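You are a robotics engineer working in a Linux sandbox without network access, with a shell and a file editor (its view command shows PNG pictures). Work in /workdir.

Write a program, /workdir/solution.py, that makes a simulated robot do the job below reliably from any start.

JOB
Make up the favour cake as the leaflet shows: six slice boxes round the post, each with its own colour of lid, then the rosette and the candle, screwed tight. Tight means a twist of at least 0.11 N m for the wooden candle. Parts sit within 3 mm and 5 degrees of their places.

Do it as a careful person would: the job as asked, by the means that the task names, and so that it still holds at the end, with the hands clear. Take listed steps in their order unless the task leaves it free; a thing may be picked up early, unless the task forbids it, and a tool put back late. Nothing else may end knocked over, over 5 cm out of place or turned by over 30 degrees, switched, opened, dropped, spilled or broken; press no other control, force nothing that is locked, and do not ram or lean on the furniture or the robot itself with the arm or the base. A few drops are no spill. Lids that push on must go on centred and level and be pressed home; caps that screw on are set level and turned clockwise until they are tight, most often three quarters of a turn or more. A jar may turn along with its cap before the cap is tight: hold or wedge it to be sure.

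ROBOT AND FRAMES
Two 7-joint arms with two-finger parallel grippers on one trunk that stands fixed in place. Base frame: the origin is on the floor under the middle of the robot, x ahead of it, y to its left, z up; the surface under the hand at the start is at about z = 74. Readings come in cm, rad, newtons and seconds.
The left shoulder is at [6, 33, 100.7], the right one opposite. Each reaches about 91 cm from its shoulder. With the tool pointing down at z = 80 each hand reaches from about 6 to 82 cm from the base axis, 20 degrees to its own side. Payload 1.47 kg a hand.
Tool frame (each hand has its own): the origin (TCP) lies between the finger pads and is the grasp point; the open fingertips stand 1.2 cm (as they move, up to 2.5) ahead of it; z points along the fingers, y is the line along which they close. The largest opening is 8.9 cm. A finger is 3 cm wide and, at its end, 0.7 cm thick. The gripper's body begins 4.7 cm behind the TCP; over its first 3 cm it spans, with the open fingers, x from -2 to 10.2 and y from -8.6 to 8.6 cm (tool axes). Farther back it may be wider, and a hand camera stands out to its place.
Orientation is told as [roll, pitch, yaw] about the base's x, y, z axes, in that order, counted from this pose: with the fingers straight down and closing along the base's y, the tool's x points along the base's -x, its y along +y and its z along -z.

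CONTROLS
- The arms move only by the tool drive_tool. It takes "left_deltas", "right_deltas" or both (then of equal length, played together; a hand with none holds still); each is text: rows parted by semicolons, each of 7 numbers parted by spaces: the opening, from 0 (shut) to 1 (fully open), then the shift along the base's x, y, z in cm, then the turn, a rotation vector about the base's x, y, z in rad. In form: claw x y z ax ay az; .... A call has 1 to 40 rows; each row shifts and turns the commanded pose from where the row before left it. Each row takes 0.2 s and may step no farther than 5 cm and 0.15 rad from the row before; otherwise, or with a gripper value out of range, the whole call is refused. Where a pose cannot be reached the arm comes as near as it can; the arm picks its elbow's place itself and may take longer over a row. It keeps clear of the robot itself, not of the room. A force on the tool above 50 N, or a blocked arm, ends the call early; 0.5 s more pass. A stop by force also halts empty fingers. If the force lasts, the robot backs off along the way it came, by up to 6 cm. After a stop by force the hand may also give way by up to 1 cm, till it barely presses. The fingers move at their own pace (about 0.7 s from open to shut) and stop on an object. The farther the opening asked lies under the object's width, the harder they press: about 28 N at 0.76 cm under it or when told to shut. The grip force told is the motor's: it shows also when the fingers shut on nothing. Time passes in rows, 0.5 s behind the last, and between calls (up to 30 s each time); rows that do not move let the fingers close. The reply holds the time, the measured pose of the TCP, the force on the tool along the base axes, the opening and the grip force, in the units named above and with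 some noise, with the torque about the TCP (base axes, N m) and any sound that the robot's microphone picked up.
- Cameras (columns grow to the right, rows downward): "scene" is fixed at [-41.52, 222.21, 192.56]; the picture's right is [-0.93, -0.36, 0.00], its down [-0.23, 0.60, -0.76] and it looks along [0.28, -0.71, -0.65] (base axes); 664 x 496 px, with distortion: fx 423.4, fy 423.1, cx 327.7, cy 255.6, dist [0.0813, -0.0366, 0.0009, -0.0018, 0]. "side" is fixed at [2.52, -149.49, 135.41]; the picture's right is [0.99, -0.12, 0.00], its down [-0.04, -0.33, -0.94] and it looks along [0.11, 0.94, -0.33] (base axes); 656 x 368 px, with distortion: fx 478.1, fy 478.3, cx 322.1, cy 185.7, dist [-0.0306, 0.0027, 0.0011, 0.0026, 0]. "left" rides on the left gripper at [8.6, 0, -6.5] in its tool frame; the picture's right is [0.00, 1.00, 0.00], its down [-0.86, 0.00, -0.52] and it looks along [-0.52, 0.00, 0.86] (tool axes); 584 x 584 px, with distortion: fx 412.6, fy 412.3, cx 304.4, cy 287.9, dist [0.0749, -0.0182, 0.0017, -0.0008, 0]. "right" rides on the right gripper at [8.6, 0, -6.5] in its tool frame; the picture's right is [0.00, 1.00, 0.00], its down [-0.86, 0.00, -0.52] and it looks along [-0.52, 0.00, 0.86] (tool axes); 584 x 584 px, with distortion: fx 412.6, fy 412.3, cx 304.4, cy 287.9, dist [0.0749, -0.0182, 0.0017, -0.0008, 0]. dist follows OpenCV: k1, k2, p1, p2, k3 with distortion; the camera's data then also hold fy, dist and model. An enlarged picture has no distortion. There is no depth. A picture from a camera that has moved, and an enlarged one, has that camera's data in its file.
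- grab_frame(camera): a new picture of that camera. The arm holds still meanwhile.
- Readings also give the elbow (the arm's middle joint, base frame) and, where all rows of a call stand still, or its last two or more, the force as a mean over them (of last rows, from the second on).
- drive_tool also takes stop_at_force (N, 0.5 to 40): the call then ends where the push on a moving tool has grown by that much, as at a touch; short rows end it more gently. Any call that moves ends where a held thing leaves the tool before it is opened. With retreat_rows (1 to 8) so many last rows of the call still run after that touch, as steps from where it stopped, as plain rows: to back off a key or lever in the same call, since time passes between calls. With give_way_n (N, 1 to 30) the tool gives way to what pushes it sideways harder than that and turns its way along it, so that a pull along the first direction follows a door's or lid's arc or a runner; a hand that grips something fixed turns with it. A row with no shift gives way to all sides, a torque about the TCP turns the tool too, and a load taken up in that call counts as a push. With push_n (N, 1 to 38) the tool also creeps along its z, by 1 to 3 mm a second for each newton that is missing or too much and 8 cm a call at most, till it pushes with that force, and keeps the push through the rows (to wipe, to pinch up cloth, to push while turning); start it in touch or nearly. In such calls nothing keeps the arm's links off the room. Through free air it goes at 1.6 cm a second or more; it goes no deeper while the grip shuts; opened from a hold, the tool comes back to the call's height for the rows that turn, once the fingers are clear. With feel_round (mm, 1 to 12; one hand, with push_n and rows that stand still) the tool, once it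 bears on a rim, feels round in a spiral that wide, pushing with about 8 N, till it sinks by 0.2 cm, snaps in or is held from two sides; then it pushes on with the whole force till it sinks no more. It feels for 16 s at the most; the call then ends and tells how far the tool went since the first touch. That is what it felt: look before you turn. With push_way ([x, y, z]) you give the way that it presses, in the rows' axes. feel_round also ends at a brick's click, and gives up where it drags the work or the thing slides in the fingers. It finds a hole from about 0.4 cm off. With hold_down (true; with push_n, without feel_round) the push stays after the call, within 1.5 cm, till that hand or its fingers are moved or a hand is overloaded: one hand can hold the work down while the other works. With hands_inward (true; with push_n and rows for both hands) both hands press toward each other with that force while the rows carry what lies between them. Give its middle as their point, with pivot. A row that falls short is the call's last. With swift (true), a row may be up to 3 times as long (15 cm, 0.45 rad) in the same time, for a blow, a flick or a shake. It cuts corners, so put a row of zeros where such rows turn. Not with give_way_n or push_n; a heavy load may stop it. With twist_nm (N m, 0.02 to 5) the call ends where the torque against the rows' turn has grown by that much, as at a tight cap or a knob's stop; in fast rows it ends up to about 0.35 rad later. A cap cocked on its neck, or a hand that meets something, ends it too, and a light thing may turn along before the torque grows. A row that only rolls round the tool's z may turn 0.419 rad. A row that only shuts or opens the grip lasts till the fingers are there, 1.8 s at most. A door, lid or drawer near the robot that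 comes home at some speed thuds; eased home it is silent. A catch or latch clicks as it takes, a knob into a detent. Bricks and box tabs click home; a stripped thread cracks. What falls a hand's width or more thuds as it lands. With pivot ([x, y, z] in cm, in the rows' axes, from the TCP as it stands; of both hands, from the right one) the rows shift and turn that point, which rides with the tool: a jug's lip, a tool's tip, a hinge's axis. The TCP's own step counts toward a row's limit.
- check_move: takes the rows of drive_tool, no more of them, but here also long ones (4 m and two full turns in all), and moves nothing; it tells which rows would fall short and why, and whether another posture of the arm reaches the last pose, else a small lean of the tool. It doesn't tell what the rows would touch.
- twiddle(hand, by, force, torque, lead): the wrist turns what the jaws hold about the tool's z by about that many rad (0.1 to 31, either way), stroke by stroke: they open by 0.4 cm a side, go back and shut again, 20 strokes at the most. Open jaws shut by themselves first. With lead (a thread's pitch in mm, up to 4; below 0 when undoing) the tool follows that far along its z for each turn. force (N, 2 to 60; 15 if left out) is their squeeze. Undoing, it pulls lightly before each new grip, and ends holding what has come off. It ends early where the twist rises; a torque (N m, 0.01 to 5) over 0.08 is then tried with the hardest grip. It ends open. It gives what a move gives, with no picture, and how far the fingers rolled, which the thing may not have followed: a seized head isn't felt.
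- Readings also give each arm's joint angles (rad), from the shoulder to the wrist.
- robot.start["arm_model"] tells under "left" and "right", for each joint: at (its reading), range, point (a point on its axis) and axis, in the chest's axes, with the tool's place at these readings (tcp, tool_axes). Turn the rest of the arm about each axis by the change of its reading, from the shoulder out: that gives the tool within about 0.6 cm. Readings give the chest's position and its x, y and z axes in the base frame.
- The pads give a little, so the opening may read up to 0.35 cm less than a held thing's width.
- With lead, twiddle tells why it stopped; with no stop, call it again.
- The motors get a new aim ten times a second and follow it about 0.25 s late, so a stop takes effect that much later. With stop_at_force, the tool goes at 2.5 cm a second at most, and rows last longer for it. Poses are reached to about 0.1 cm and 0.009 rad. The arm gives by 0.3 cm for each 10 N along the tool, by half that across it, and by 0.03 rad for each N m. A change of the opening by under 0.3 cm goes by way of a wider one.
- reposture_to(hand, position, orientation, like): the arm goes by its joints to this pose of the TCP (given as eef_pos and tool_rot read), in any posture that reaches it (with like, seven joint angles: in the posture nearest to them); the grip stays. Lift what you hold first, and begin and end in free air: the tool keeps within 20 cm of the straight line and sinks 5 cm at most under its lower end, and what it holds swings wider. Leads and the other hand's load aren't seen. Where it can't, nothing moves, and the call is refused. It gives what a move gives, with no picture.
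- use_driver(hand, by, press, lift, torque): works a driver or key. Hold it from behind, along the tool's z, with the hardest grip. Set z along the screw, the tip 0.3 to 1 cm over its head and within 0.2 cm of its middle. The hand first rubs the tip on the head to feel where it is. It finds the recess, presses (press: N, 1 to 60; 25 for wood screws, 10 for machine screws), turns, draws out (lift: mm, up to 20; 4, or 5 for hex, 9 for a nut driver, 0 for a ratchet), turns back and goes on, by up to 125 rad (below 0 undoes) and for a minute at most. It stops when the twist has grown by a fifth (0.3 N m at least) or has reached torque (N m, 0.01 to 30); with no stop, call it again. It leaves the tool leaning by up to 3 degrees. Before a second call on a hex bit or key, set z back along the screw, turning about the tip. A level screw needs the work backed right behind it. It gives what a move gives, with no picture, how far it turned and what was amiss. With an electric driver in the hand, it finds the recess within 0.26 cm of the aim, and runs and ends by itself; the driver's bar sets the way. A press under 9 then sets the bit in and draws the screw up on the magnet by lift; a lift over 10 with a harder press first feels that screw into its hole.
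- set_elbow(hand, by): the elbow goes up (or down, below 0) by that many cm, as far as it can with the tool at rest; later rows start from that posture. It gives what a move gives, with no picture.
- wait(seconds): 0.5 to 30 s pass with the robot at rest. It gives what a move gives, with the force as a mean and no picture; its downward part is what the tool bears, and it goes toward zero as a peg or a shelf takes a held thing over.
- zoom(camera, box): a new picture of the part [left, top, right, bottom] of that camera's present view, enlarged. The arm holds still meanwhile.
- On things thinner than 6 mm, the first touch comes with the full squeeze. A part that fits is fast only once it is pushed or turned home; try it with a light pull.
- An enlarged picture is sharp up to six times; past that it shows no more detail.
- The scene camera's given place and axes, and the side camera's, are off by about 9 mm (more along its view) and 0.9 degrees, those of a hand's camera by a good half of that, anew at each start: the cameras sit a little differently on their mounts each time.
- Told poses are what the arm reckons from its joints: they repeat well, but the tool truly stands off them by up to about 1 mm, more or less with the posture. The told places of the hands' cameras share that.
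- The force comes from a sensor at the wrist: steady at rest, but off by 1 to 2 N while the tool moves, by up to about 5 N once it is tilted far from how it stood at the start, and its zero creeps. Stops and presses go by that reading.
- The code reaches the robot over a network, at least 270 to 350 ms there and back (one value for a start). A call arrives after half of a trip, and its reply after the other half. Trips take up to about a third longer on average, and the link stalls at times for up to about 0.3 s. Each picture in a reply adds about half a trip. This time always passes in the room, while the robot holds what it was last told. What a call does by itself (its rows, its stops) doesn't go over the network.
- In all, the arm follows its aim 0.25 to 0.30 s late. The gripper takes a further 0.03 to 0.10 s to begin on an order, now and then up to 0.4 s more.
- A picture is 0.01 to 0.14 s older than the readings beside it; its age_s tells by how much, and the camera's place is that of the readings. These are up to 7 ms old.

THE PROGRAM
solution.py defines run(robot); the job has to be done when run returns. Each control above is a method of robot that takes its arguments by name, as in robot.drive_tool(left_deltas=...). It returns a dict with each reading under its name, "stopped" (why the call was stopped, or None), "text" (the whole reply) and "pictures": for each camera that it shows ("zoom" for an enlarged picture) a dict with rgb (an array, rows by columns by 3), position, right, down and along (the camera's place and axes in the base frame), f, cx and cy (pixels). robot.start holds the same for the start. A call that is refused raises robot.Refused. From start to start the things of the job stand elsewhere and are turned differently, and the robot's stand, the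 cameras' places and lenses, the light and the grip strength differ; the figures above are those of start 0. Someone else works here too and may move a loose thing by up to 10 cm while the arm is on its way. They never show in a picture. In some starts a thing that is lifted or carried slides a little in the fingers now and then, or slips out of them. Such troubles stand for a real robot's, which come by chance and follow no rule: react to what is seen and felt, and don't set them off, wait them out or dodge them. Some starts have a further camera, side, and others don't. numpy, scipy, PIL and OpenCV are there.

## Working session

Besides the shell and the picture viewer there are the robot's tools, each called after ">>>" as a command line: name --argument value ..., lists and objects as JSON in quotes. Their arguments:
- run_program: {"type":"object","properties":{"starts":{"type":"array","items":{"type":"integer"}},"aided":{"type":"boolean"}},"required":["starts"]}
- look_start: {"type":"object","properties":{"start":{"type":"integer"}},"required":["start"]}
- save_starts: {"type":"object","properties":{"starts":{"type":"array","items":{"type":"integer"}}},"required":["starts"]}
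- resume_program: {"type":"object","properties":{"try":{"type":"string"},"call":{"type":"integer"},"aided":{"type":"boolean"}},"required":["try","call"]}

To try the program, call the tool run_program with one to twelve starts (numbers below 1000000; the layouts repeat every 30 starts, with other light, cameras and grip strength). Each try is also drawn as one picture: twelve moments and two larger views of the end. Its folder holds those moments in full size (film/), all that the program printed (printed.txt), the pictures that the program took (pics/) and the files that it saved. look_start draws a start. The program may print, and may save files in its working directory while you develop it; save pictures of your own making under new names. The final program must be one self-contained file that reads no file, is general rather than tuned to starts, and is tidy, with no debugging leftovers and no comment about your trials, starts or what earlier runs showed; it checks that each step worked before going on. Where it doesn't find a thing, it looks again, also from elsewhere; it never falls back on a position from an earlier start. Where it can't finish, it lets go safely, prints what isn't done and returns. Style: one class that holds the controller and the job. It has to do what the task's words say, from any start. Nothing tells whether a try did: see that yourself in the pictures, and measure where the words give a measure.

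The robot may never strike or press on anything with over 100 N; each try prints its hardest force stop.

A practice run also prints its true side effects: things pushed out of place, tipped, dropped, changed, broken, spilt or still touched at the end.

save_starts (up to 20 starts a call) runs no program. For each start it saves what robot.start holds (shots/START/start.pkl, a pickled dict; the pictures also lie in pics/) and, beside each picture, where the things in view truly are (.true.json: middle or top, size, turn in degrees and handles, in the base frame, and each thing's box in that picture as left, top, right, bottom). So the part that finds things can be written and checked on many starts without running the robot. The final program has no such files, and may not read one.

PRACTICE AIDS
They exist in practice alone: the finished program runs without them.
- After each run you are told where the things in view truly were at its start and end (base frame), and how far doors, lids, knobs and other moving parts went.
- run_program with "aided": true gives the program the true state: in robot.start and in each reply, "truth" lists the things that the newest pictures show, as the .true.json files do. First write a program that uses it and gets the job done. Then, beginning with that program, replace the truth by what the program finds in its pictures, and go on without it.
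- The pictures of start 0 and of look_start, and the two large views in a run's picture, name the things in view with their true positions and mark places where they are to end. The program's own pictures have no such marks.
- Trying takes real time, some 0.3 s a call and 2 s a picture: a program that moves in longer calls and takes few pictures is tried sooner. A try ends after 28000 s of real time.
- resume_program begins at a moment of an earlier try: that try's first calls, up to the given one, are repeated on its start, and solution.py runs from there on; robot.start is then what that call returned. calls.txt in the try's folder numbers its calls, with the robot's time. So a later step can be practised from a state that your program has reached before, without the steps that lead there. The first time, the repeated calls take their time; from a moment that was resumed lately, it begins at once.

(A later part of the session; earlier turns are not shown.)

View /tmp/a.png

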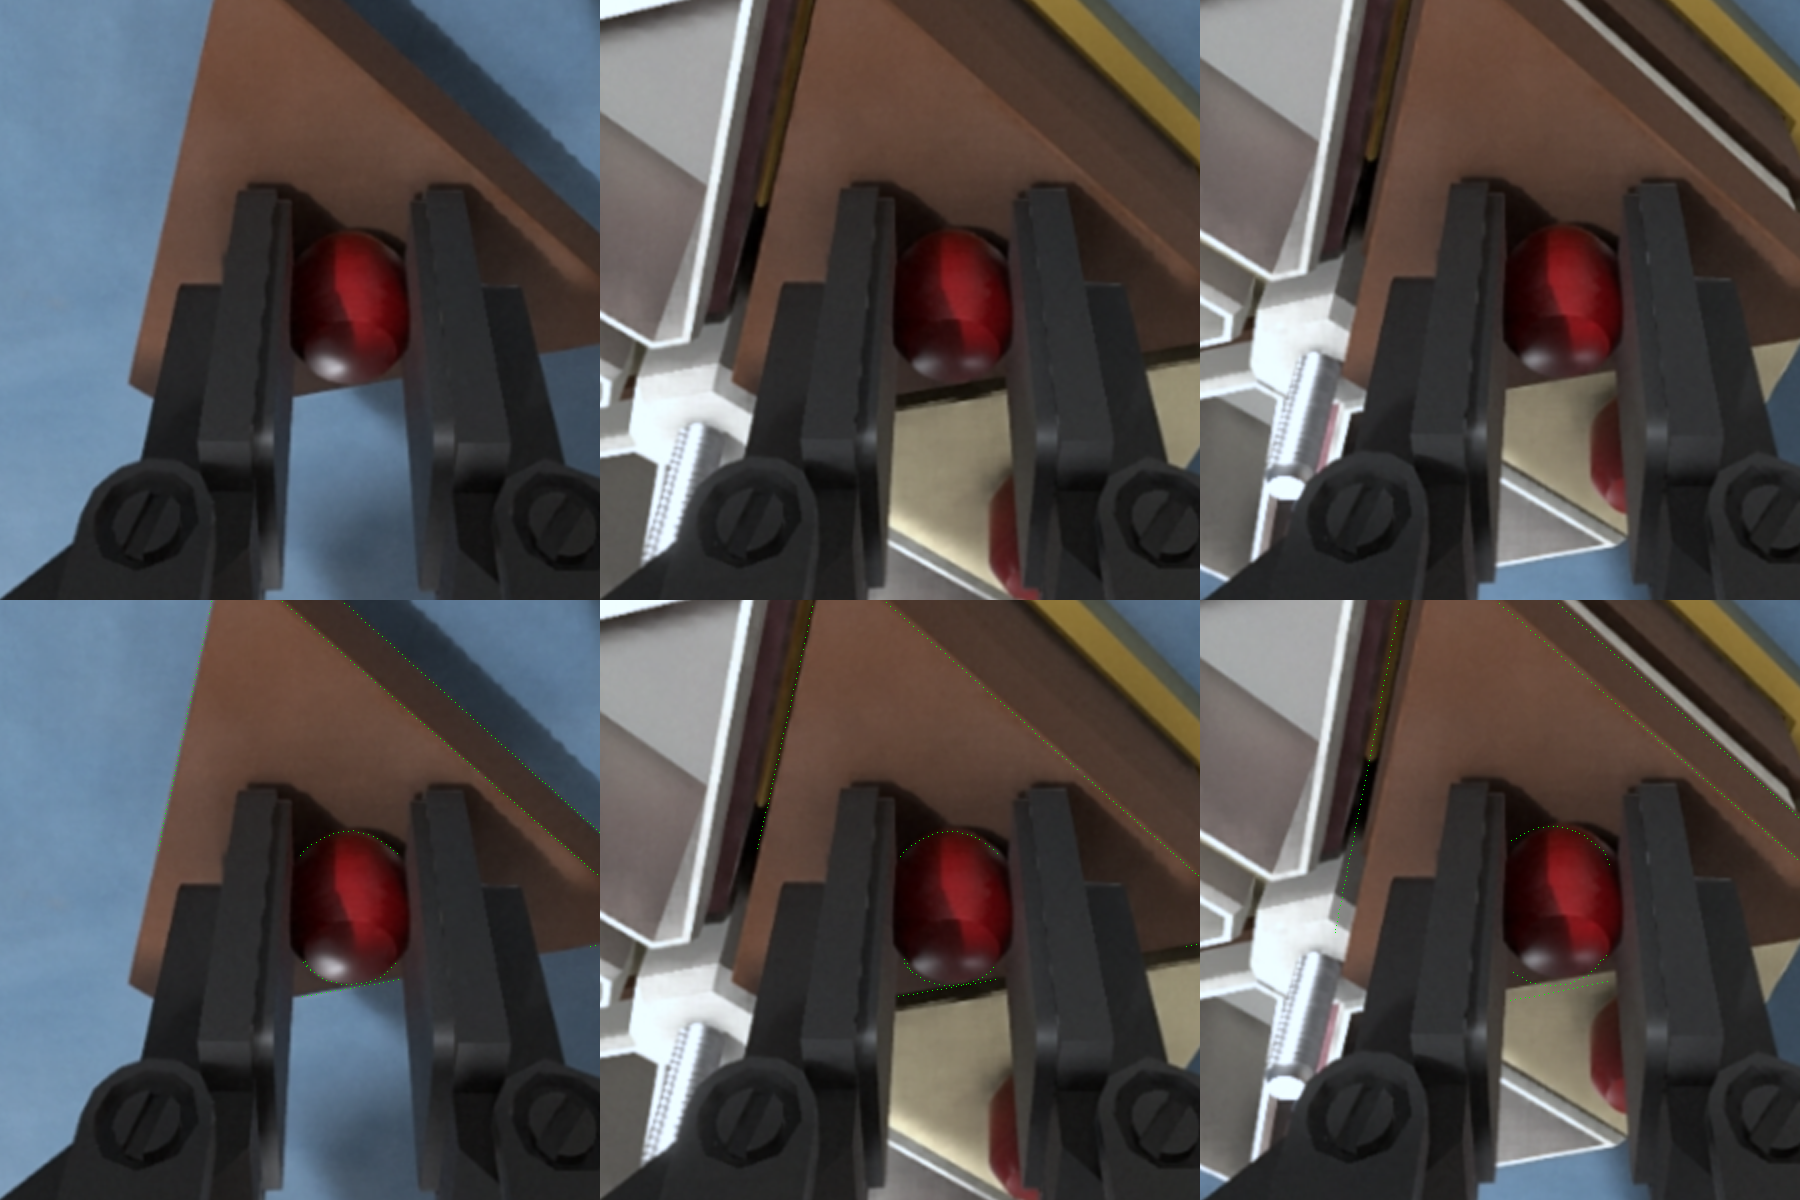

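View /tmp/b.png

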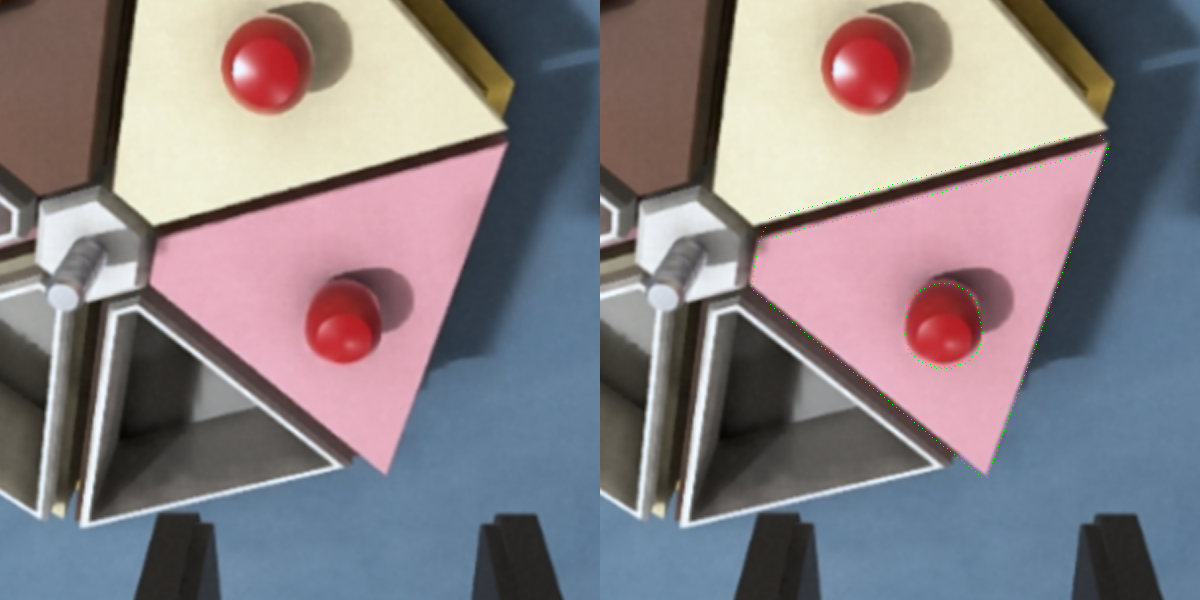

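```bash
cd /workdir; wc -l dev/src/*.py; cat dev/src/a_head.py dev/src/b_init.py
```

```text
  266 dev/src/a_head.py
   26 dev/src/b_init.py
  333 dev/src/c_vision.py
  177 dev/src/d_world.py
  207 dev/src/e_motion.py
  297 dev/src/f_job.py
   83 dev/src/z_debug.py
 1389 total
"""Make up the favour cake: six slice boxes, their lids, the rosette and the candle.

Lengths are in cm and angles in rad. A pose is a 4x4 matrix in the base frame. A part's own frame
lies in the middle of its underside, and a slice's x points from its tip to its back wall. Parts
are found and measured by laying their known shapes over the hand cameras' pictures.
"""
from functools import lru_cache
from itertools import product
from types import SimpleNamespace as Record

import cv2
import numpy as np
from numpy.linalg import inv, norm
from scipy.optimize import least_squares
from scipy.spatial.transform import Rotation

# The robot.
HANDS = ("left", "right")
SIDE = {"left": 1, "right": -1}
SHOULDER = {"left": np.array([6, 33, 100.7]), "right": np.array([6, -33, 100.7])}
TOOL_DOWN = np.diag([-1.0, 1.0, -1.0])
CAMERA_PLACE = np.array([8.6, 0, -6.5])
CAMERA_TILT = 0.543
FULL_OPENING = 8.9
FINGER = ((0, 0.7), (1, 0.7), (1.6, 1.3), (2.8, 1.3), (3.8, 2), (5, 2), (6, 3.2), (7.5, 4.2))

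# The leaflet: the colours anticlockwise from above, and the pockets in the order they are filled.
COLOURS = ("pink", "cream", "brown")
POCKET_ORDER = (1, 2, 0, 3, 4, 5)
SEAT = {"box": (4.75, 0, 0.8), "lid": (0, 0, 3.4), "rosette": (0, 0, 5.7), "candle": (0, 0, 7.8)}
STOCK = [(kind, colour, 2) for kind in ("box", "lid") for colour in COLOURS] + [
    ("rosette", None, 1), ("candle", None, 1)]
SLICE_MIDDLE = 0.787
THREAD_PITCH_MM = 1.25
TIGHT_NM = 0.11

# The width that the fingers hold of each part, and the opening with which they come to it.
HELD_WIDTH = {"box": 0.55, "lid": 1.7, "rosette": 2.35, "candle": 2.0}
OPEN_WIDTH = {"box": 2.2, "lid": 3.6, "rosette": 4.2, "candle": 4.0}

# The places, told from its seat, at which a part is looked at on its way in; and the last push (N).
WAY_IN = {"box": ((2.5, 0, 2.6), (0.35, 0, 1.4)), "lid": ((1.5, 0, 2.8), (0, 0, 1.7)),
          "rosette": ((0, 0, 4.4), (0, 0, 2.9)), "candle": ((0, 0, 2.4), (0, 0, 0.8))}
HOVER = 9.0
TRIES = 6

# Where the left hand's camera looks down on the table; the right hand's places mirror them.
SURVEY_HEIGHT = 112.0
SURVEY = ((36, 44), (57, 52), (76, 42), (76, 14), (57, 18), (36, 14))
PARK = (34, 46)

# A fit counts from this score on.
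GOOD_FIT = 0.56

# Colours of the surfaces, lit from above; "own" stands for a slice's colour.
PALETTE = {
    "cloth": (91, 116, 140), "white": (215, 215, 215), "grey": (100, 100, 98),
    "pink": (215, 155, 173), "cream": (225, 216, 182), "brown": (115, 85, 72),
    "gold": (205, 173, 86), "bore": (90, 65, 25), "ochre": (200, 150, 48), "red": (175, 38, 44),
    "wax": (98, 155, 208), "steel": (150, 150, 155), "black": (30, 30, 30), "own": (190, 155, 140)}
SURFACE = {name: index for index, name in enumerate(PALETTE)}
RGB = np.array(list(PALETTE.values()), np.float32)

# The map of the table: the corner, the size of a cell and the number of cells.
MAP_CORNER, MAP_CELL, MAP_SHAPE = np.array([0.0, -90.0]), 1.0, (120, 180)


def turn(vector):
    return Rotation.from_rotvec(vector).as_matrix()


def frame(place=(0, 0, 0), yaw=0.0, rotation=None):
    pose = np.eye(4)
    pose[:3, 3] = place
    pose[:3, :3] = turn([0, 0, yaw]) if rotation is None else rotation
    return pose


def pose_of(twist):
    return frame(twist[:3], rotation=turn(twist[3:]))


def twist_of(pose):
    return np.r_[pose[:3, 3], Rotation.from_matrix(pose[:3, :3]).as_rotvec()]


def apply(pose, points):
    return np.asarray(points) @ pose[:3, :3].T + pose[:3, 3]


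def raised(pose, height):
    return frame((0, 0, height)) @ pose


def heading(pose):
    return np.arctan2(pose[1, 0], pose[0, 0])


def tilt(pose):
    return np.arccos(np.clip(pose[2, 2], -1, 1))


def wrap(angle):
    return (angle + np.pi) % (2 * np.pi) - np.pi


def unit(vectors):
    return vectors / (norm(vectors, axis=-1, keepdims=True) + 1e-12)


def pointing(yaw, lean):
    """The tool's axes when it leans in the plane of its camera and is then turned by yaw."""
    return turn([0, 0, yaw]) @ turn([0, lean, 0]) @ TOOL_DOWN


def fingertip(width):
    """How far the fingertips stand ahead of the TCP at an opening."""
    return np.sqrt(5.5 ** 2 - (width / 2 - 0.89) ** 2) - 3.0


def tone(rgb):
    """Two colour ratios, which shading leaves alone, and a small measure of brightness."""
    logs = np.log(rgb + 4)
    return np.stack([logs[..., 0] - logs[..., 1], logs[..., 2] - logs[..., 1],
                     logs.sum(-1) / 12], -1)


def outline(angles, offsets=0.0, centre=0.0, lobes=1.0):
    """A polygon given by its sides, with the way in which its corners move as it is grown."""
    normals = np.c_[np.cos(angles), np.sin(angles)]
    offsets = offsets + centre * normals[:, 0]
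    meet = inv(np.stack([normals, np.roll(normals, -1, 0)], 1))
    corners = np.einsum("nij,nj->ni", meet, np.c_[offsets, np.roll(offsets, -1)])
    return Record(normals=normals, offsets=offsets, corners=corners,
                  growth=meet.sum(2) * np.reshape(lobes, (-1, 1)))


def around(count):
    return np.arange(count) * 2 * np.pi / count


SLICE = outline(np.radians([0, 120, 180, 240]), np.array([3.4, 2.22, 3.4, 2.22]))
HEXAGON, ROUND, KNOB = outline(around(6)), outline(around(20)), outline(around(14), centre=1.0)
LOBED = outline(around(48), lobes=np.tile([1, 0.984, 0.945, 0.984], 12))

# Each part as outlines swept through rings of (growth, height, surface up to the next ring).
SHAPES = {
    "box": [(SLICE, [(0, 0.07, "own"), (0, 3.39, "own"), (-0.31, 3.39, "white"),
                     (-0.31, 4.2, "white"), (-0.41, 4.39, "white"), (-0.57, 4.39, "grey"),
                     (-0.55, 0.3, "grey")])],
    "lid": [(SLICE, [(-0.25, 1.2, "own"), (-0.25, 0.04, "own"), (0, 0.04, "own"),
                     (0, 1.49, "own")]),
            (KNOB, [(0.58, 1.5, "red"), (0.82, 1.85, "red"), (0.84, 2.78, "red"),
                    (0.6, 3.17, "red")])],
    "rosette": [(LOBED, [(2.7, 0, "gold"), (2.7, 0.3, "gold")]),
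                (ROUND, [(1.19, 0.3, "ochre"), (1.19, 1.4, "gold"), (0.45, 1.4, "bore"),
                         (0.45, 0.35, "bore")])],
    "candle": [(ROUND, [(0.99, 0, "wax"), (0.99, 4.47, "wax"), (0.88, 4.6, "wax")]),
               (ROUND, [(0.19, 4.6, "ochre"), (0.445, 5.25, "ochre"), (0.33, 5.9, "ochre"),
                        (0.06, 6.6, "ochre")])],
    "board": [(HEXAGON, [(8.95, 0.05, "gold"), (8.95, 1.75, "gold"), (8.45, 1.75, "gold"),
                         (8.24, 1.42, "gold"), (8.24, 0.82, "white")]),
              (HEXAGON, [(1.26, 0.82, "white"), (1.26, 5.35, "white"), (1.04, 5.7, "white")]),
              (ROUND, [(0.38, 5.7, "steel"), (0.37, 8.1, "steel")])]}

# The room that each part takes up, as prisms of (outline, inner growth, outer growth, height).
BULK = {
    "box": [(SLICE, -0.54, 0, 4.4), (SLICE, -9, 0, 0.4)],
    "lid": [(SLICE, -9, 0, 1.5), (KNOB, -9, 0.85, 3.2)],
    "rosette": [(ROUND, -9, 2.7, 0.3), (ROUND, -9, 1.2, 1.4)],
    "candle": [(ROUND, -9, 1.0, 4.6), (ROUND, -9, 0.45, 6.6)],
    "board": [(HEXAGON, 8.24, 8.95, 1.75), (HEXAGON, -9, 8.95, 0.8), (HEXAGON, -9, 1.25, 5.7),
              (ROUND, -9, 0.4, 8.1)]}

# The turns at which a part is looked for, and its point that stands out from the cloth.
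TURNS = {"box": around(24), "lid": around(24), "rosette": [0], "candle": [0],
         "board": around(36)[:6]}
MARK = {"box": (SLICE_MIDDLE, 0, 2.5), "lid": (SLICE_MIDDLE, 0, 1.2), "rosette": (0, 0, 0.3),
        "candle": (0, 0, 5.4), "board": (0, 0, 1)}


def mesh_of(sweeps):
    """Faces and edges of solids, each given as rings of corners and the surface of each band."""
    quads, normals, surfaces, ends, sides = [], [], [], [], []
    for rings, bands in sweeps:
        caps = [np.broadcast_to(ring.mean(0), ring.shape) for ring in (rings[0], rings[-1])]
        grid = np.array([caps[0], *rings, caps[1]])
        ahead = np.roll(grid, -1, 1)
        index = sum(map(len, quads)) + np.arange(grid[1:, :, 0].size).reshape(len(grid) - 1, -1)
        quads.append(np.stack([grid[:-1], ahead[:-1], ahead[1:], grid[1:]], 2).reshape(-1, 4, 3))
        normals.append(unit(np.cross(ahead[1:] - grid[:-1], grid[1:] - ahead[:-1])).reshape(-1, 3))
        surfaces.append(np.repeat([SURFACE[band] for band in bands[:1] + bands], grid.shape[1]))
        ends += [np.stack([grid[1:-1], ahead[1:-1]], 2), np.stack([grid[1:-2], grid[2:-1]], 2)]
        sides += [np.stack([index[:-1], index[1:]], 2),
                  np.stack([index[1:-1], np.roll(index[1:-1], 1, 1)], 2)]
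    quads, normals, surfaces = (np.concatenate(rows) for rows in (quads, normals, surfaces))
    ends = np.concatenate([end.reshape(-1, 2, 3) for end in ends])
    sides = np.concatenate([side.reshape(-1, 2) for side in sides])
    sharp = ((normals[sides].prod(1).sum(1) < 0.75)
             | (surfaces[sides[:, 0]] != surfaces[sides[:, 1]]))
    corners = quads.reshape(-1, 3)
    centre = (corners.min(0) + corners.max(0)) / 2
    along = [start + np.linspace(0, 1, int(norm(end - start) / 0.6) + 2)[:, None] * (end - start)
             for start, end in ends]
    along = np.concatenate(along)
    points = along[np.unique(np.round(along / 0.6), axis=0, return_index=True)[1]]
    return Record(quads=quads, normals=normals, surfaces=surfaces, ends=ends, sides=sides,
                  sharp=sharp, centre=centre, radius=norm(corners - centre, axis=1).max(),
                  corners=np.unique(corners, axis=0), points=points)


@lru_cache(None)
def part_mesh(kind):
    return mesh_of([([np.c_[shape.corners + size * shape.growth, np.full(len(shape.corners), z)]
                      for size, z, _ in rings], [surface for _, _, surface in rings])
                    for shape, rings in SHAPES[kind]])


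@lru_cache(None)
def finger_mesh(width):
    """The two fingers in the tool's frame, a little oversize, to tell what they hide."""
    sweeps = []
    for side in (1, -1):
        rings = [side * np.array([[1.7, -0.1, 0], [1.7, thick + 0.2, 0], [-1.7, thick + 0.2, 0],
                                  [-1.7, -0.1, 0]])
                 + [0, side * width / 2, fingertip(width) + 0.15 - back]
                 for back, thick in FINGER[::-1]]
        sweeps.append((rings, ["black"] * len(rings)))
    return mesh_of(sweeps)


@lru_cache(None)
def hand_points(width):
    """Points on the fingers, the gripper's body, the wrist and the camera, in the tool's frame."""
    fingers = [(x, side * (width / 2 + y), fingertip(width) - back) for back, thick in FINGER
               for x in (-1.55, -0.8, 0, 0.8, 1.55) for y in (0, thick) for side in (1, -1)]
    body = [(x, y, z) for z, half in ((-4.7, 2.8), (-9, 3.5), (-15, 4.5), (-22, 5.5))
            for x in (-half, 0, half) for y in (-5.5, -2.5, 0, 2.5, 5.5)]
    camera = [(x, y, z) for x, z in ((7.3, -7), (9.8, -5.6), (11.2, -8), (9, -9.5), (6, -10.5))
              for y in (-1.4, 1.4)]
    return np.array(fingers + body + camera)


def new_part(kind, pose, colour=None):
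    return Record(kind=kind, colour=colour, pose=pose, mesh=part_mesh(kind), seat=None)


def shifted(parts, motion):
    """Copies of the parts, moved together."""
    return [Record(**{**vars(part), "pose": motion @ part.pose}) for part in parts]


def middle(part):
    return apply(part.pose, part.mesh.centre)


def distance(part, points):
    """How far each point is from a part; below zero inside it."""
    local = apply(inv(part.pose), points)
    gaps = []
    for shape, inner, outer, height in BULK[part.kind]:
        size = (local[:, :2] @ shape.normals.T - shape.offsets).max(1)
        gaps.append(np.max([inner - size, size - outer, local[:, 2] - height, -local[:, 2]], 0))
    return np.min(gaps, 0)


class CakeMaker:
    """The controller of both arms, and the job."""

    def __init__(self, robot):
        self.robot = robot
        self.state = robot.start
        self.random = np.random.default_rng(0)
        self.opening = {hand: FULL_OPENING for hand in HANDS}
        self.camera_error = {hand: np.eye(4) for hand in HANDS}
        self.colour_gain = {}
        self.table = 74.0
        self.heights = np.zeros(MAP_SHAPE)
        self.free = np.zeros(MAP_SHAPE, bool)
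        self.pale = np.zeros(MAP_SHAPE, bool)
        self.cake = []
        self.loose = []
        self.held = None
        self.grasp = None
        self.hand = None
        self.steps = [Record(kind=kind, colour=COLOURS[pocket % 3], pocket=pocket, part=None, tries=0)
                      for kind in ("box", "lid") for pocket in POCKET_ORDER]
        self.steps += [Record(kind=kind, colour=None, pocket=None, part=None, tries=0)
                       for kind in ("rosette", "candle")]
        self.failed = []
        self.tight = False
```

```bash
cd /workdir; cat dev/src/c_vision.py
```

```text
    # ---------------------------------------------------------------- pictures

    def look(self):
        """Take a picture with the working hand's camera, free of distortion and colour cast."""
        hand = self.hand
        picture = self.robot.grab_frame(camera=hand)["pictures"][hand]
        focal, centre = 1.05 * picture["f"], np.array([picture["cx"], picture["cy"]])
        lens, ideal = (np.array([[fx, 0, centre[0]], [0, fy, centre[1]], [0, 0, 1]]) for fx, fy in
                       ((picture["f"], picture.get("fy", picture["f"])), (focal, focal)))
        rgb = cv2.undistort(picture["rgb"], lens, np.array(picture.get("dist", np.zeros(5))),
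                            None, ideal).astype(np.float32)
        glare = rgb.max(2) > 249
        cloth = rgb[(rgb[..., 2] > 1.25 * rgb[..., 0]) & (rgb[..., 2] > rgb[..., 1])
                    & (rgb[..., 1] > 60)]
        if len(cloth) > 0.3 * glare.size or hand not in self.colour_gain:
            cast = np.median(tone(cloth), 0) - tone(RGB[0]) if len(cloth) else np.zeros(3)
            self.colour_gain[hand] = np.exp(-np.array([cast[0], 0, cast[1]], np.float32))
        axes = np.array([picture["right"], picture["down"], picture["along"]]).T
        told = frame(picture["position"], rotation=Rotation.from_matrix(axes).as_matrix())
        fingers = Record(kind="fingers", colour=None, pose=self.tool(),
                         mesh=finger_mesh(round(self.width(), 1)))
        return Record(hand=hand, told=told, focal=focal, centre=centre, fingers=fingers,
                      rgb=cv2.GaussianBlur(rgb * self.colour_gain[hand], (0, 0), 0.6),
                      glare=glare, size=np.array(glare.shape[::-1]), likeness=None)

    def camera(self, view):
        return view.told @ self.camera_error[view.hand]

    def project(self, view, points):
        local = apply(inv(self.camera(view)), points)
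        depth = np.maximum(local[..., 2:], 0.1)
        return view.centre + view.focal * local[..., :2] / depth, depth[..., 0]

    def rays(self, view, pixels):
        flat = (pixels - view.centre) / view.focal
        return np.c_[flat, np.ones(len(flat))] @ self.camera(view)[:3, :3].T

    def spot_at(self, view, pixel, height):
        """The point seen at a pixel if it lies at this height."""
        eye, ray = self.camera(view)[:3, 3], self.rays(view, np.array([pixel]))[0]
        return eye + ray * (height - eye[2]) / min(ray[2], -0.05)

    @staticmethod
    def within(view, pixels, margin=3):
        return ((pixels >= margin) & (pixels < view.size - 1 - margin)).all(-1)

    def cast(self, view, pixels, parts):
        """What these parts would show at each pixel: depth, surface, colour and which part."""
        eye, rays = self.camera(view)[:3, 3], self.rays(view, pixels)
        depth, owner = np.full(len(rays), np.inf), np.full(len(rays), -1)
        surface, upward = np.zeros(len(rays), int), np.ones(len(rays))
        directions = unit(rays)
        for number, part in enumerate(parts):
            mesh, toward = part.mesh, middle(part) - eye
            near = np.flatnonzero(toward @ toward - (directions @ toward) ** 2 < mesh.radius ** 2)
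            quads = mesh.quads - apply(inv(part.pose), eye)
            levels = (quads[:, 0] * mesh.normals).sum(1)
            front = np.flatnonzero(levels < 0)
            if not len(near) or not len(front):
                continue
            local = rays[near] @ part.pose[:3, :3]
            walls = np.cross(quads[front], np.roll(quads[front], -1, 1))
            inside = np.all([local @ walls[:, side].T <= 1e-9 for side in range(4)], 0)
            reach = levels[front] / np.minimum(local @ mesh.normals[front].T, -1e-9)
            reach = np.where(inside, reach, np.inf)
            nearer = reach.min(1) < depth[near]
            hit, face = near[nearer], front[reach.argmin(1)[nearer]]
            depth[hit], owner[hit] = reach.min(1)[nearer], number
            surface[hit] = np.where(mesh.surfaces[face] == SURFACE["own"],
                                    SURFACE[part.colour or "own"], mesh.surfaces[face])
            upward[hit] = mesh.normals[face] @ part.pose[2, :3]
        colour = RGB[surface] * (0.65 + 0.35 * upward[:, None])
        return Record(depth=depth, owner=owner, surface=surface, colour=colour)

    @staticmethod
    def likeness(view):
        """How well each pixel of the picture, at half size, suits each surface (0 to 1)."""
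        if view.likeness is None:
            rgb = cv2.blur(view.rgb, (2, 2))[::2, ::2]
            seen, known = tone(rgb)[..., :2], tone(RGB)[:, :2]
            strength = norm(known, axis=1)
            leeway = 0.045 + 0.15 * strength + 2.5 / (rgb.mean(2)[..., None] + 10)
            leeway[..., [SURFACE["cloth"], SURFACE["wax"]]] -= 0.02
            leeway[..., SURFACE["grey"]] += 0.05
            along = seen @ unit(known).T
            nearest = np.clip(along, np.minimum(0.85 * strength, 0.25 + 0.2 * strength), 1.15 * strength)
            miss = (seen ** 2).sum(2, keepdims=True) - 2 * along * nearest + nearest ** 2
            like = np.exp(-0.5 * miss / leeway ** 2)
            like[..., RGB.max(1) >= 140] *= np.clip(rgb.max(2)[..., None] / 20 - 1.6, 0, 1)
            like[view.glare[::2, ::2, None] & (RGB[:, 0] > 200) & (like < 0.7)] = 0.7
            like[..., SURFACE["own"]] = like[..., [SURFACE[name] for name in COLOURS]].max(-1)
            view.likeness = like.astype(np.float32)
        return view.likeness

    def stencil(self, view, group, cells=30):
        """A grid of pixels over a group of parts and a rim round it, with what each would show."""
        corners = np.concatenate([apply(part.pose, part.mesh.corners) for part in group])
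        pixels = self.project(view, corners)[0]
        step = np.sqrt(np.ptp(pixels, axis=0).prod()) / cells
        grid = np.stack(np.meshgrid(*(np.arange(low - 2 * step, high + 2.5 * step, step) for
                                      low, high in zip(pixels.min(0), pixels.max(0)))), -1)
        shown = self.cast(view, grid.reshape(-1, 2), group)
        covered = (shown.owner >= 0).reshape(grid.shape[:2]).astype(np.uint8)
        keep = cv2.dilate(covered, np.ones((5, 5), np.uint8)).ravel() > 0
        return grid.reshape(-1, 2)[keep], shown.surface[keep], shown.depth[keep]

    @staticmethod
    def shares(surfaces):
        """Weights that let the small surfaces of a part count beside its large ones."""
        weights = np.bincount(surfaces)[surfaces] ** -0.5
        return weights / weights.sum()

    def appraise(self, view, group, others):
        """What share of a group is in sight, and how well the colours there suit it."""
        pixels, surfaces, depth = self.stencil(view, group)
        rest = self.cast(view, pixels, others + [view.fingers])
        body = np.isfinite(depth)
        seen = body & self.within(view, pixels) & (rest.depth > depth)
        if seen.sum() < 10:
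            return 0.0, 0.0
        x, y = (pixels[seen] / 2).astype(int).T
        suits = self.likeness(view)[y, x, surfaces[seen]]
        return seen.sum() / body.sum(), float(suits @ self.shares(surfaces[seen]))

    def colour_of(self, view, part, others):
        """A slice's colour by the hue of its coloured faces; None if too little of them shows."""
        if part.kind not in ("box", "lid"):
            return None
        pixels, surfaces, depth = self.stencil(view, [new_part(part.kind, part.pose)], 50)
        own = ((surfaces == SURFACE["own"]) & self.within(view, pixels)
               & (self.cast(view, pixels, others + [view.fingers]).depth > depth))
        x, y = pixels[own].astype(int).T
        tints = tone(view.rgb[y, x])[:, :2]
        tints = tints[tints @ unit(np.array([1.0, -0.8])) > 0.03]
        if len(tints) < 20:
            return None
        return max(COLOURS, key=lambda name: unit(tone(RGB[SURFACE[name]])[:2]) @ tints.mean(0))

    # ---------------------------------------------------------------- measuring

    def edges(self, view, group, others, count):
        """Points on a group's visible edges, each with the change of colour expected across it."""
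        eye, ends = self.camera(view)[:3, 3], []
        for part in group:
            mesh = part.mesh
            toward = apply(inv(part.pose), eye) - mesh.quads[:, 0]
            facing = ((toward * mesh.normals).sum(1) > 0)[mesh.sides].sum(1)
            ends.append(apply(part.pose, mesh.ends[(facing == 1) | (facing == 2) & mesh.sharp]))
        ends = np.concatenate(ends)
        runs = np.diff(self.project(view, ends)[0], axis=1)[:, 0]
        lengths = norm(runs, axis=1)
        totals = np.cumsum(lengths)
        marks = np.arange(1, totals[-1], np.clip(totals[-1] / count, 2.5, 12))
        which = np.searchsorted(totals, marks)
        share = ((totals[which] - marks) / lengths[which])[:, None]
        points = ends[which, 0] * share + ends[which, 1] * (1 - share)
        pixels, depth = self.project(view, points)
        across = unit(runs[which]) @ [[0, 1], [-1, 0]]
        scene = group + others + [view.fingers]
        keep = self.within(view, pixels, 6)
        keep[keep] = self.cast(view, pixels[keep], scene).depth > depth[keep] - 0.1
        points, pixels, depth, across = points[keep], pixels[keep], depth[keep], across[keep]
        left, right = (self.cast(view, pixels + side * across, scene) for side in (-1.6, 1.6))
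        change = tone(right.colour) - tone(left.colour)
        keep = (norm(change, axis=1) > 0.07) & (np.maximum(left.owner, right.owner) < len(scene) - 1)
        return Record(points=points[keep], pixels=pixels[keep], depth=depth[keep],
                      across=across[keep], change=change[keep],
                      trust=np.clip(norm(change[keep], axis=1) / 0.3, 0, 1))

    @staticmethod
    def crossings(view, edges, reach):
        """The edges in the picture beside each expected one: their offsets and how well they suit."""
        steps = np.arange(-reach - 3, reach + 4)
        lines = edges.pixels[:, None] + steps[:, None] * edges.across[:, None]
        along = edges.across[:, None] @ np.array([[0, 1.2], [-1.2, 0]])
        rgb = np.mean([cv2.remap(view.rgb, (lines + side * along).astype(np.float32), None,
                                 cv2.INTER_LINEAR, borderMode=cv2.BORDER_REPLICATE)
                       for side in (-1, 0, 1)], 0)
        slope = norm(rgb[:, 4:-2] - rgb[:, 2:-4], axis=2)
        slope = np.pad(slope, ((0, 0), (1, 1)), constant_values=np.inf)
        before, peak, after = slope[:, :-2], slope[:, 1:-1], slope[:, 2:]
        tones = tone(rgb)
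        change = tones[:, 5:-1] - tones[:, 1:-5]
        expected = edges.change[:, None]
        suits = (np.clip(2 * (unit(change) * unit(expected)).sum(2) - 0.4, 0, 1)
                 * np.clip(norm(change, axis=2) / (0.3 * norm(expected, axis=2) + 0.03), 0, 1)
                 * ((peak > before) & (peak >= after)) * np.clip(peak / 10, 0, 1))
        with np.errstate(invalid="ignore", divide="ignore"):
            offsets = steps[3:-3] + np.nan_to_num((after - before) / (4 * peak - 2 * after - 2 * before))
        best = np.argsort(-suits, 1)[:, :2 + reach // 5]
        return np.take_along_axis(offsets, best, 1), np.take_along_axis(suits, best, 1)

    def best_shift(self, effect, offsets, suits, reach):
        """Search among the likely motions for the one that puts most edges on their crossings."""
        trials = np.r_[np.zeros((1, 6)), 1.2 * self.random.standard_normal((1500, 6))]
        rows, steps = np.arange(len(effect)), np.arange(-reach - 1, reach + 2)
        for blur in np.geomspace(max(reach / 5, 1.6), 1.2, 5):
            table = (suits[:, None] * np.exp(-0.5 * ((steps[:, None] - offsets[:, None]) / blur) ** 2))
            table = table.max(2) * (np.abs(steps) <= reach)
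            columns = np.clip(np.rint(trials @ effect.T).astype(int) + reach + 1, 0, len(steps) - 1)
            scores = 80 * table[rows, columns].mean(1) - 0.5 * (trials ** 2).sum(1)
            best = trials[np.argsort(-scores)[:40]]
            stiffness = 2 * np.eye(6) + 6 * effect.T @ effect / len(effect) / blur ** 2
            jitter = self.random.standard_normal((1200, 6)) @ np.linalg.cholesky(inv(stiffness)).T
            trials = np.r_[best, np.tile(best, (30, 1)) + jitter]
        return best[0]

    def fit(self, view, group, others, axes, doubt):
        """Move a rigid group of parts till its edges lie on those in the picture.

        doubt tells how far it may be off along and about the given axes. The result holds the
        motion, the share of edges found, the share in sight and how well the colours suit.
        """
        camera, doubt = self.camera(view), np.array(doubt, float)
        amount, support = np.zeros(6), 0.0
        for stage in range(3):
            motion = axes @ pose_of(amount * doubt) @ inv(axes)
            edges = self.edges(view, shifted(group, motion), others, 300 + 100 * len(group))
            if len(edges.points) < 12:
                return Record(motion=motion, support=0.0, seen=0.0, suits=0.0, score=0.0)
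            sideways = np.c_[edges.across, -((edges.pixels - view.centre) * edges.across).sum(1)
                             / view.focal] @ camera[:3, :3].T * (view.focal / edges.depth[:, None])
            lever = edges.points - (motion @ axes)[:3, 3]
            effect = np.c_[sideways @ axes[:3, :3], np.cross(lever, sideways) @ axes[:3, :3]] * doubt
            reach = int(np.clip(2.5 * np.percentile(norm(effect, axis=1), 80), 5, 45)) if stage == 0 else 5
            offsets, suits = self.crossings(view, edges, reach)
            suits *= edges.trust[:, None] / edges.trust.mean()
            step = self.best_shift(effect, offsets, suits, reach) if stage == 0 else np.zeros(6)
            for blur in (2.0, 1.5, 1.2, 1.2):
                weights = suits * np.exp(-0.5 * ((offsets - (effect @ step)[:, None]) / blur) ** 2)
                target = offsets[np.arange(len(offsets)), weights.argmax(1)]
                weights = weights.max(1)
                pull = effect.T * weights * 40 / len(weights)
                step = np.linalg.solve(pull @ effect + np.eye(6), pull @ target - amount)
            amount, support = amount + step, float(weights.mean())
        motion = axes @ pose_of(amount * doubt) @ inv(axes)
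        seen, suits = self.appraise(view, shifted(group, motion), others)
        return Record(motion=motion, support=support, seen=seen, suits=suits,
                      score=np.sqrt(support * suits))

    def fit_resting(self, view, group, others, shift, swing):
        """Fit parts that rest on something and may have been shifted and turned there."""
        return self.fit(view, group, others, frame(middle(group[0])),
                        (shift, shift, 0.03, 0.003, 0.003, swing))

    def fit_loose(self, view, part, others, shift, swing):
        """Fit a resting part; a slice is then tried with each of its corners as the blunt one."""
        first = best = self.fit_resting(view, [part], others, shift, swing)
        if part.kind in ("box", "lid") and first.score > 0.4:
            centre = first.motion @ part.pose @ frame((SLICE_MIDDLE, 0, 0))
            for angle in around(3)[1:]:
                twin = centre @ frame(yaw=angle) @ inv(centre) @ first.motion
                fit = self.fit_resting(view, shifted([part], twin), others, 0.08, 0.02)
                fit.motion = fit.motion @ twin
                best = fit if fit.support > best.support else best
        return best

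    # ---------------------------------------------------------------- finding

    def known(self, *without):
        """The parts whose places are known."""
        parts = self.cake + self.loose + ([self.held] if self.held else [])
        return [part for part in parts if not any(part is other for other in without)]

    def covered(self, view, parts):
        """Which pixels of the picture, at half size, show these parts or lie next to them."""
        x, y = np.meshgrid(*(np.linspace(2, size - 3, size // 6) for size in view.size))
        hit = self.cast(view, np.c_[x.ravel(), y.ravel()], parts).owner >= 0
        mask = cv2.dilate(hit.reshape(x.shape).astype(np.uint8), np.ones((3, 3), np.uint8))
        return cv2.resize(mask, self.likeness(view).shape[1::-1]) > 0

    def foreign(self, view):
        """Which pixels of the picture, at half size, show something other than the cloth."""
        like = self.likeness(view)
        mask = ((like[..., SURFACE["cloth"]] < 0.08) & (like[..., SURFACE["wax"]] < 0.3)).astype(np.uint8)
        return cv2.morphologyEx(mask, cv2.MORPH_CLOSE, np.ones((3, 3), np.uint8)) > 0

    def match_at(self, view, seed, like, group, turns):
        """The best way to lay a group of parts on the picture near a pixel: score and motion."""
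        lead = group[0]
        mark = apply(lead.pose, MARK[lead.kind])
        spot = self.spot_at(view, seed, mark[2])
        span = (0.5 if lead.kind == "candle" else 0.45 * lead.mesh.radius) * view.focal / self.project(view, spot)[1]
        shifts = np.array(list(product(np.linspace(-span, span, 11), repeat=2)))
        best = (0.0, None)
        for yaw in turns:
            pixels, surfaces, _ = self.stencil(view, shifted(group, frame(spot, yaw) @ frame(-mark)), 18)
            x, y = np.clip((pixels + shifts[:, None]) / 2 + 1, 0, np.array(like.shape[1::-1]) - 1).astype(int).T
            scores = self.shares(surfaces) @ like[y, x, surfaces[:, None]]
            if scores.max() > best[0]:
                place = self.spot_at(view, seed + shifts[scores.argmax()], mark[2])
                best = (scores.max(), frame(place, yaw) @ frame(-mark))
        return best

    def discover(self, view, models, others, least_seen=0.6):
        """Yield (group, fit) for whatever in the picture is one of the models and is not known."""
        others = list(others)
        unknown = self.covered(view, others + [view.fingers])
        like = np.where(unknown[..., None], 0.45, self.likeness(view))
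        like = np.pad(like, ((1, 1), (1, 1), (0, 0)), constant_values=0.45)
        blobs = (self.foreign(view) & ~unknown).astype(np.uint8)
        thickest = 1.15 * max(group[0].mesh.radius for group, _ in models)
        for _ in range(40):
            depth = cv2.distanceTransform(blobs, cv2.DIST_L2, 5)
            y, x = np.unravel_index(depth.argmax(), depth.shape)
            seed = np.array([2.0 * x, 2.0 * y])
            scale = view.focal / 2 / self.project(view, self.spot_at(view, seed, self.table))[1]
            if depth[y, x] < max(1.5, 0.02 * thickest * scale):
                return
            found = []
            for group, turns in models if depth[y, x] < thickest * scale else []:
                score, motion = self.match_at(view, seed, like, group, turns)
                if score > 0.55:
                    found.append(self.confirm(view, shifted(group, motion), others))
            group, fit = max(found, key=lambda pair: pair[1].score, default=(None, None))
            cv2.circle(blobs, (int(x), int(y)), int(1.3 * depth[y, x] + 0.8 * scale), 0, -1)
            if fit and fit.score > GOOD_FIT and fit.seen > least_seen:
                others += group
                blobs[self.covered(view, group)] = 0
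                yield group, fit

    def confirm(self, view, group, others):
        """Measure a group that has been roughly matched, and tell the colour of a new slice."""
        lead = group[0]
        lead.colour = lead.colour or self.colour_of(view, lead, others)
        if lead.kind == "board":
            fit = self.fit_resting(view, group, others, 0.7, 0.07)
        else:
            fit = self.fit_loose(view, lead, others, 0.35, 0.12)
        group = shifted(group, fit.motion)
        group[0].colour = self.colour_of(view, group[0], others)
        return group, fit
```

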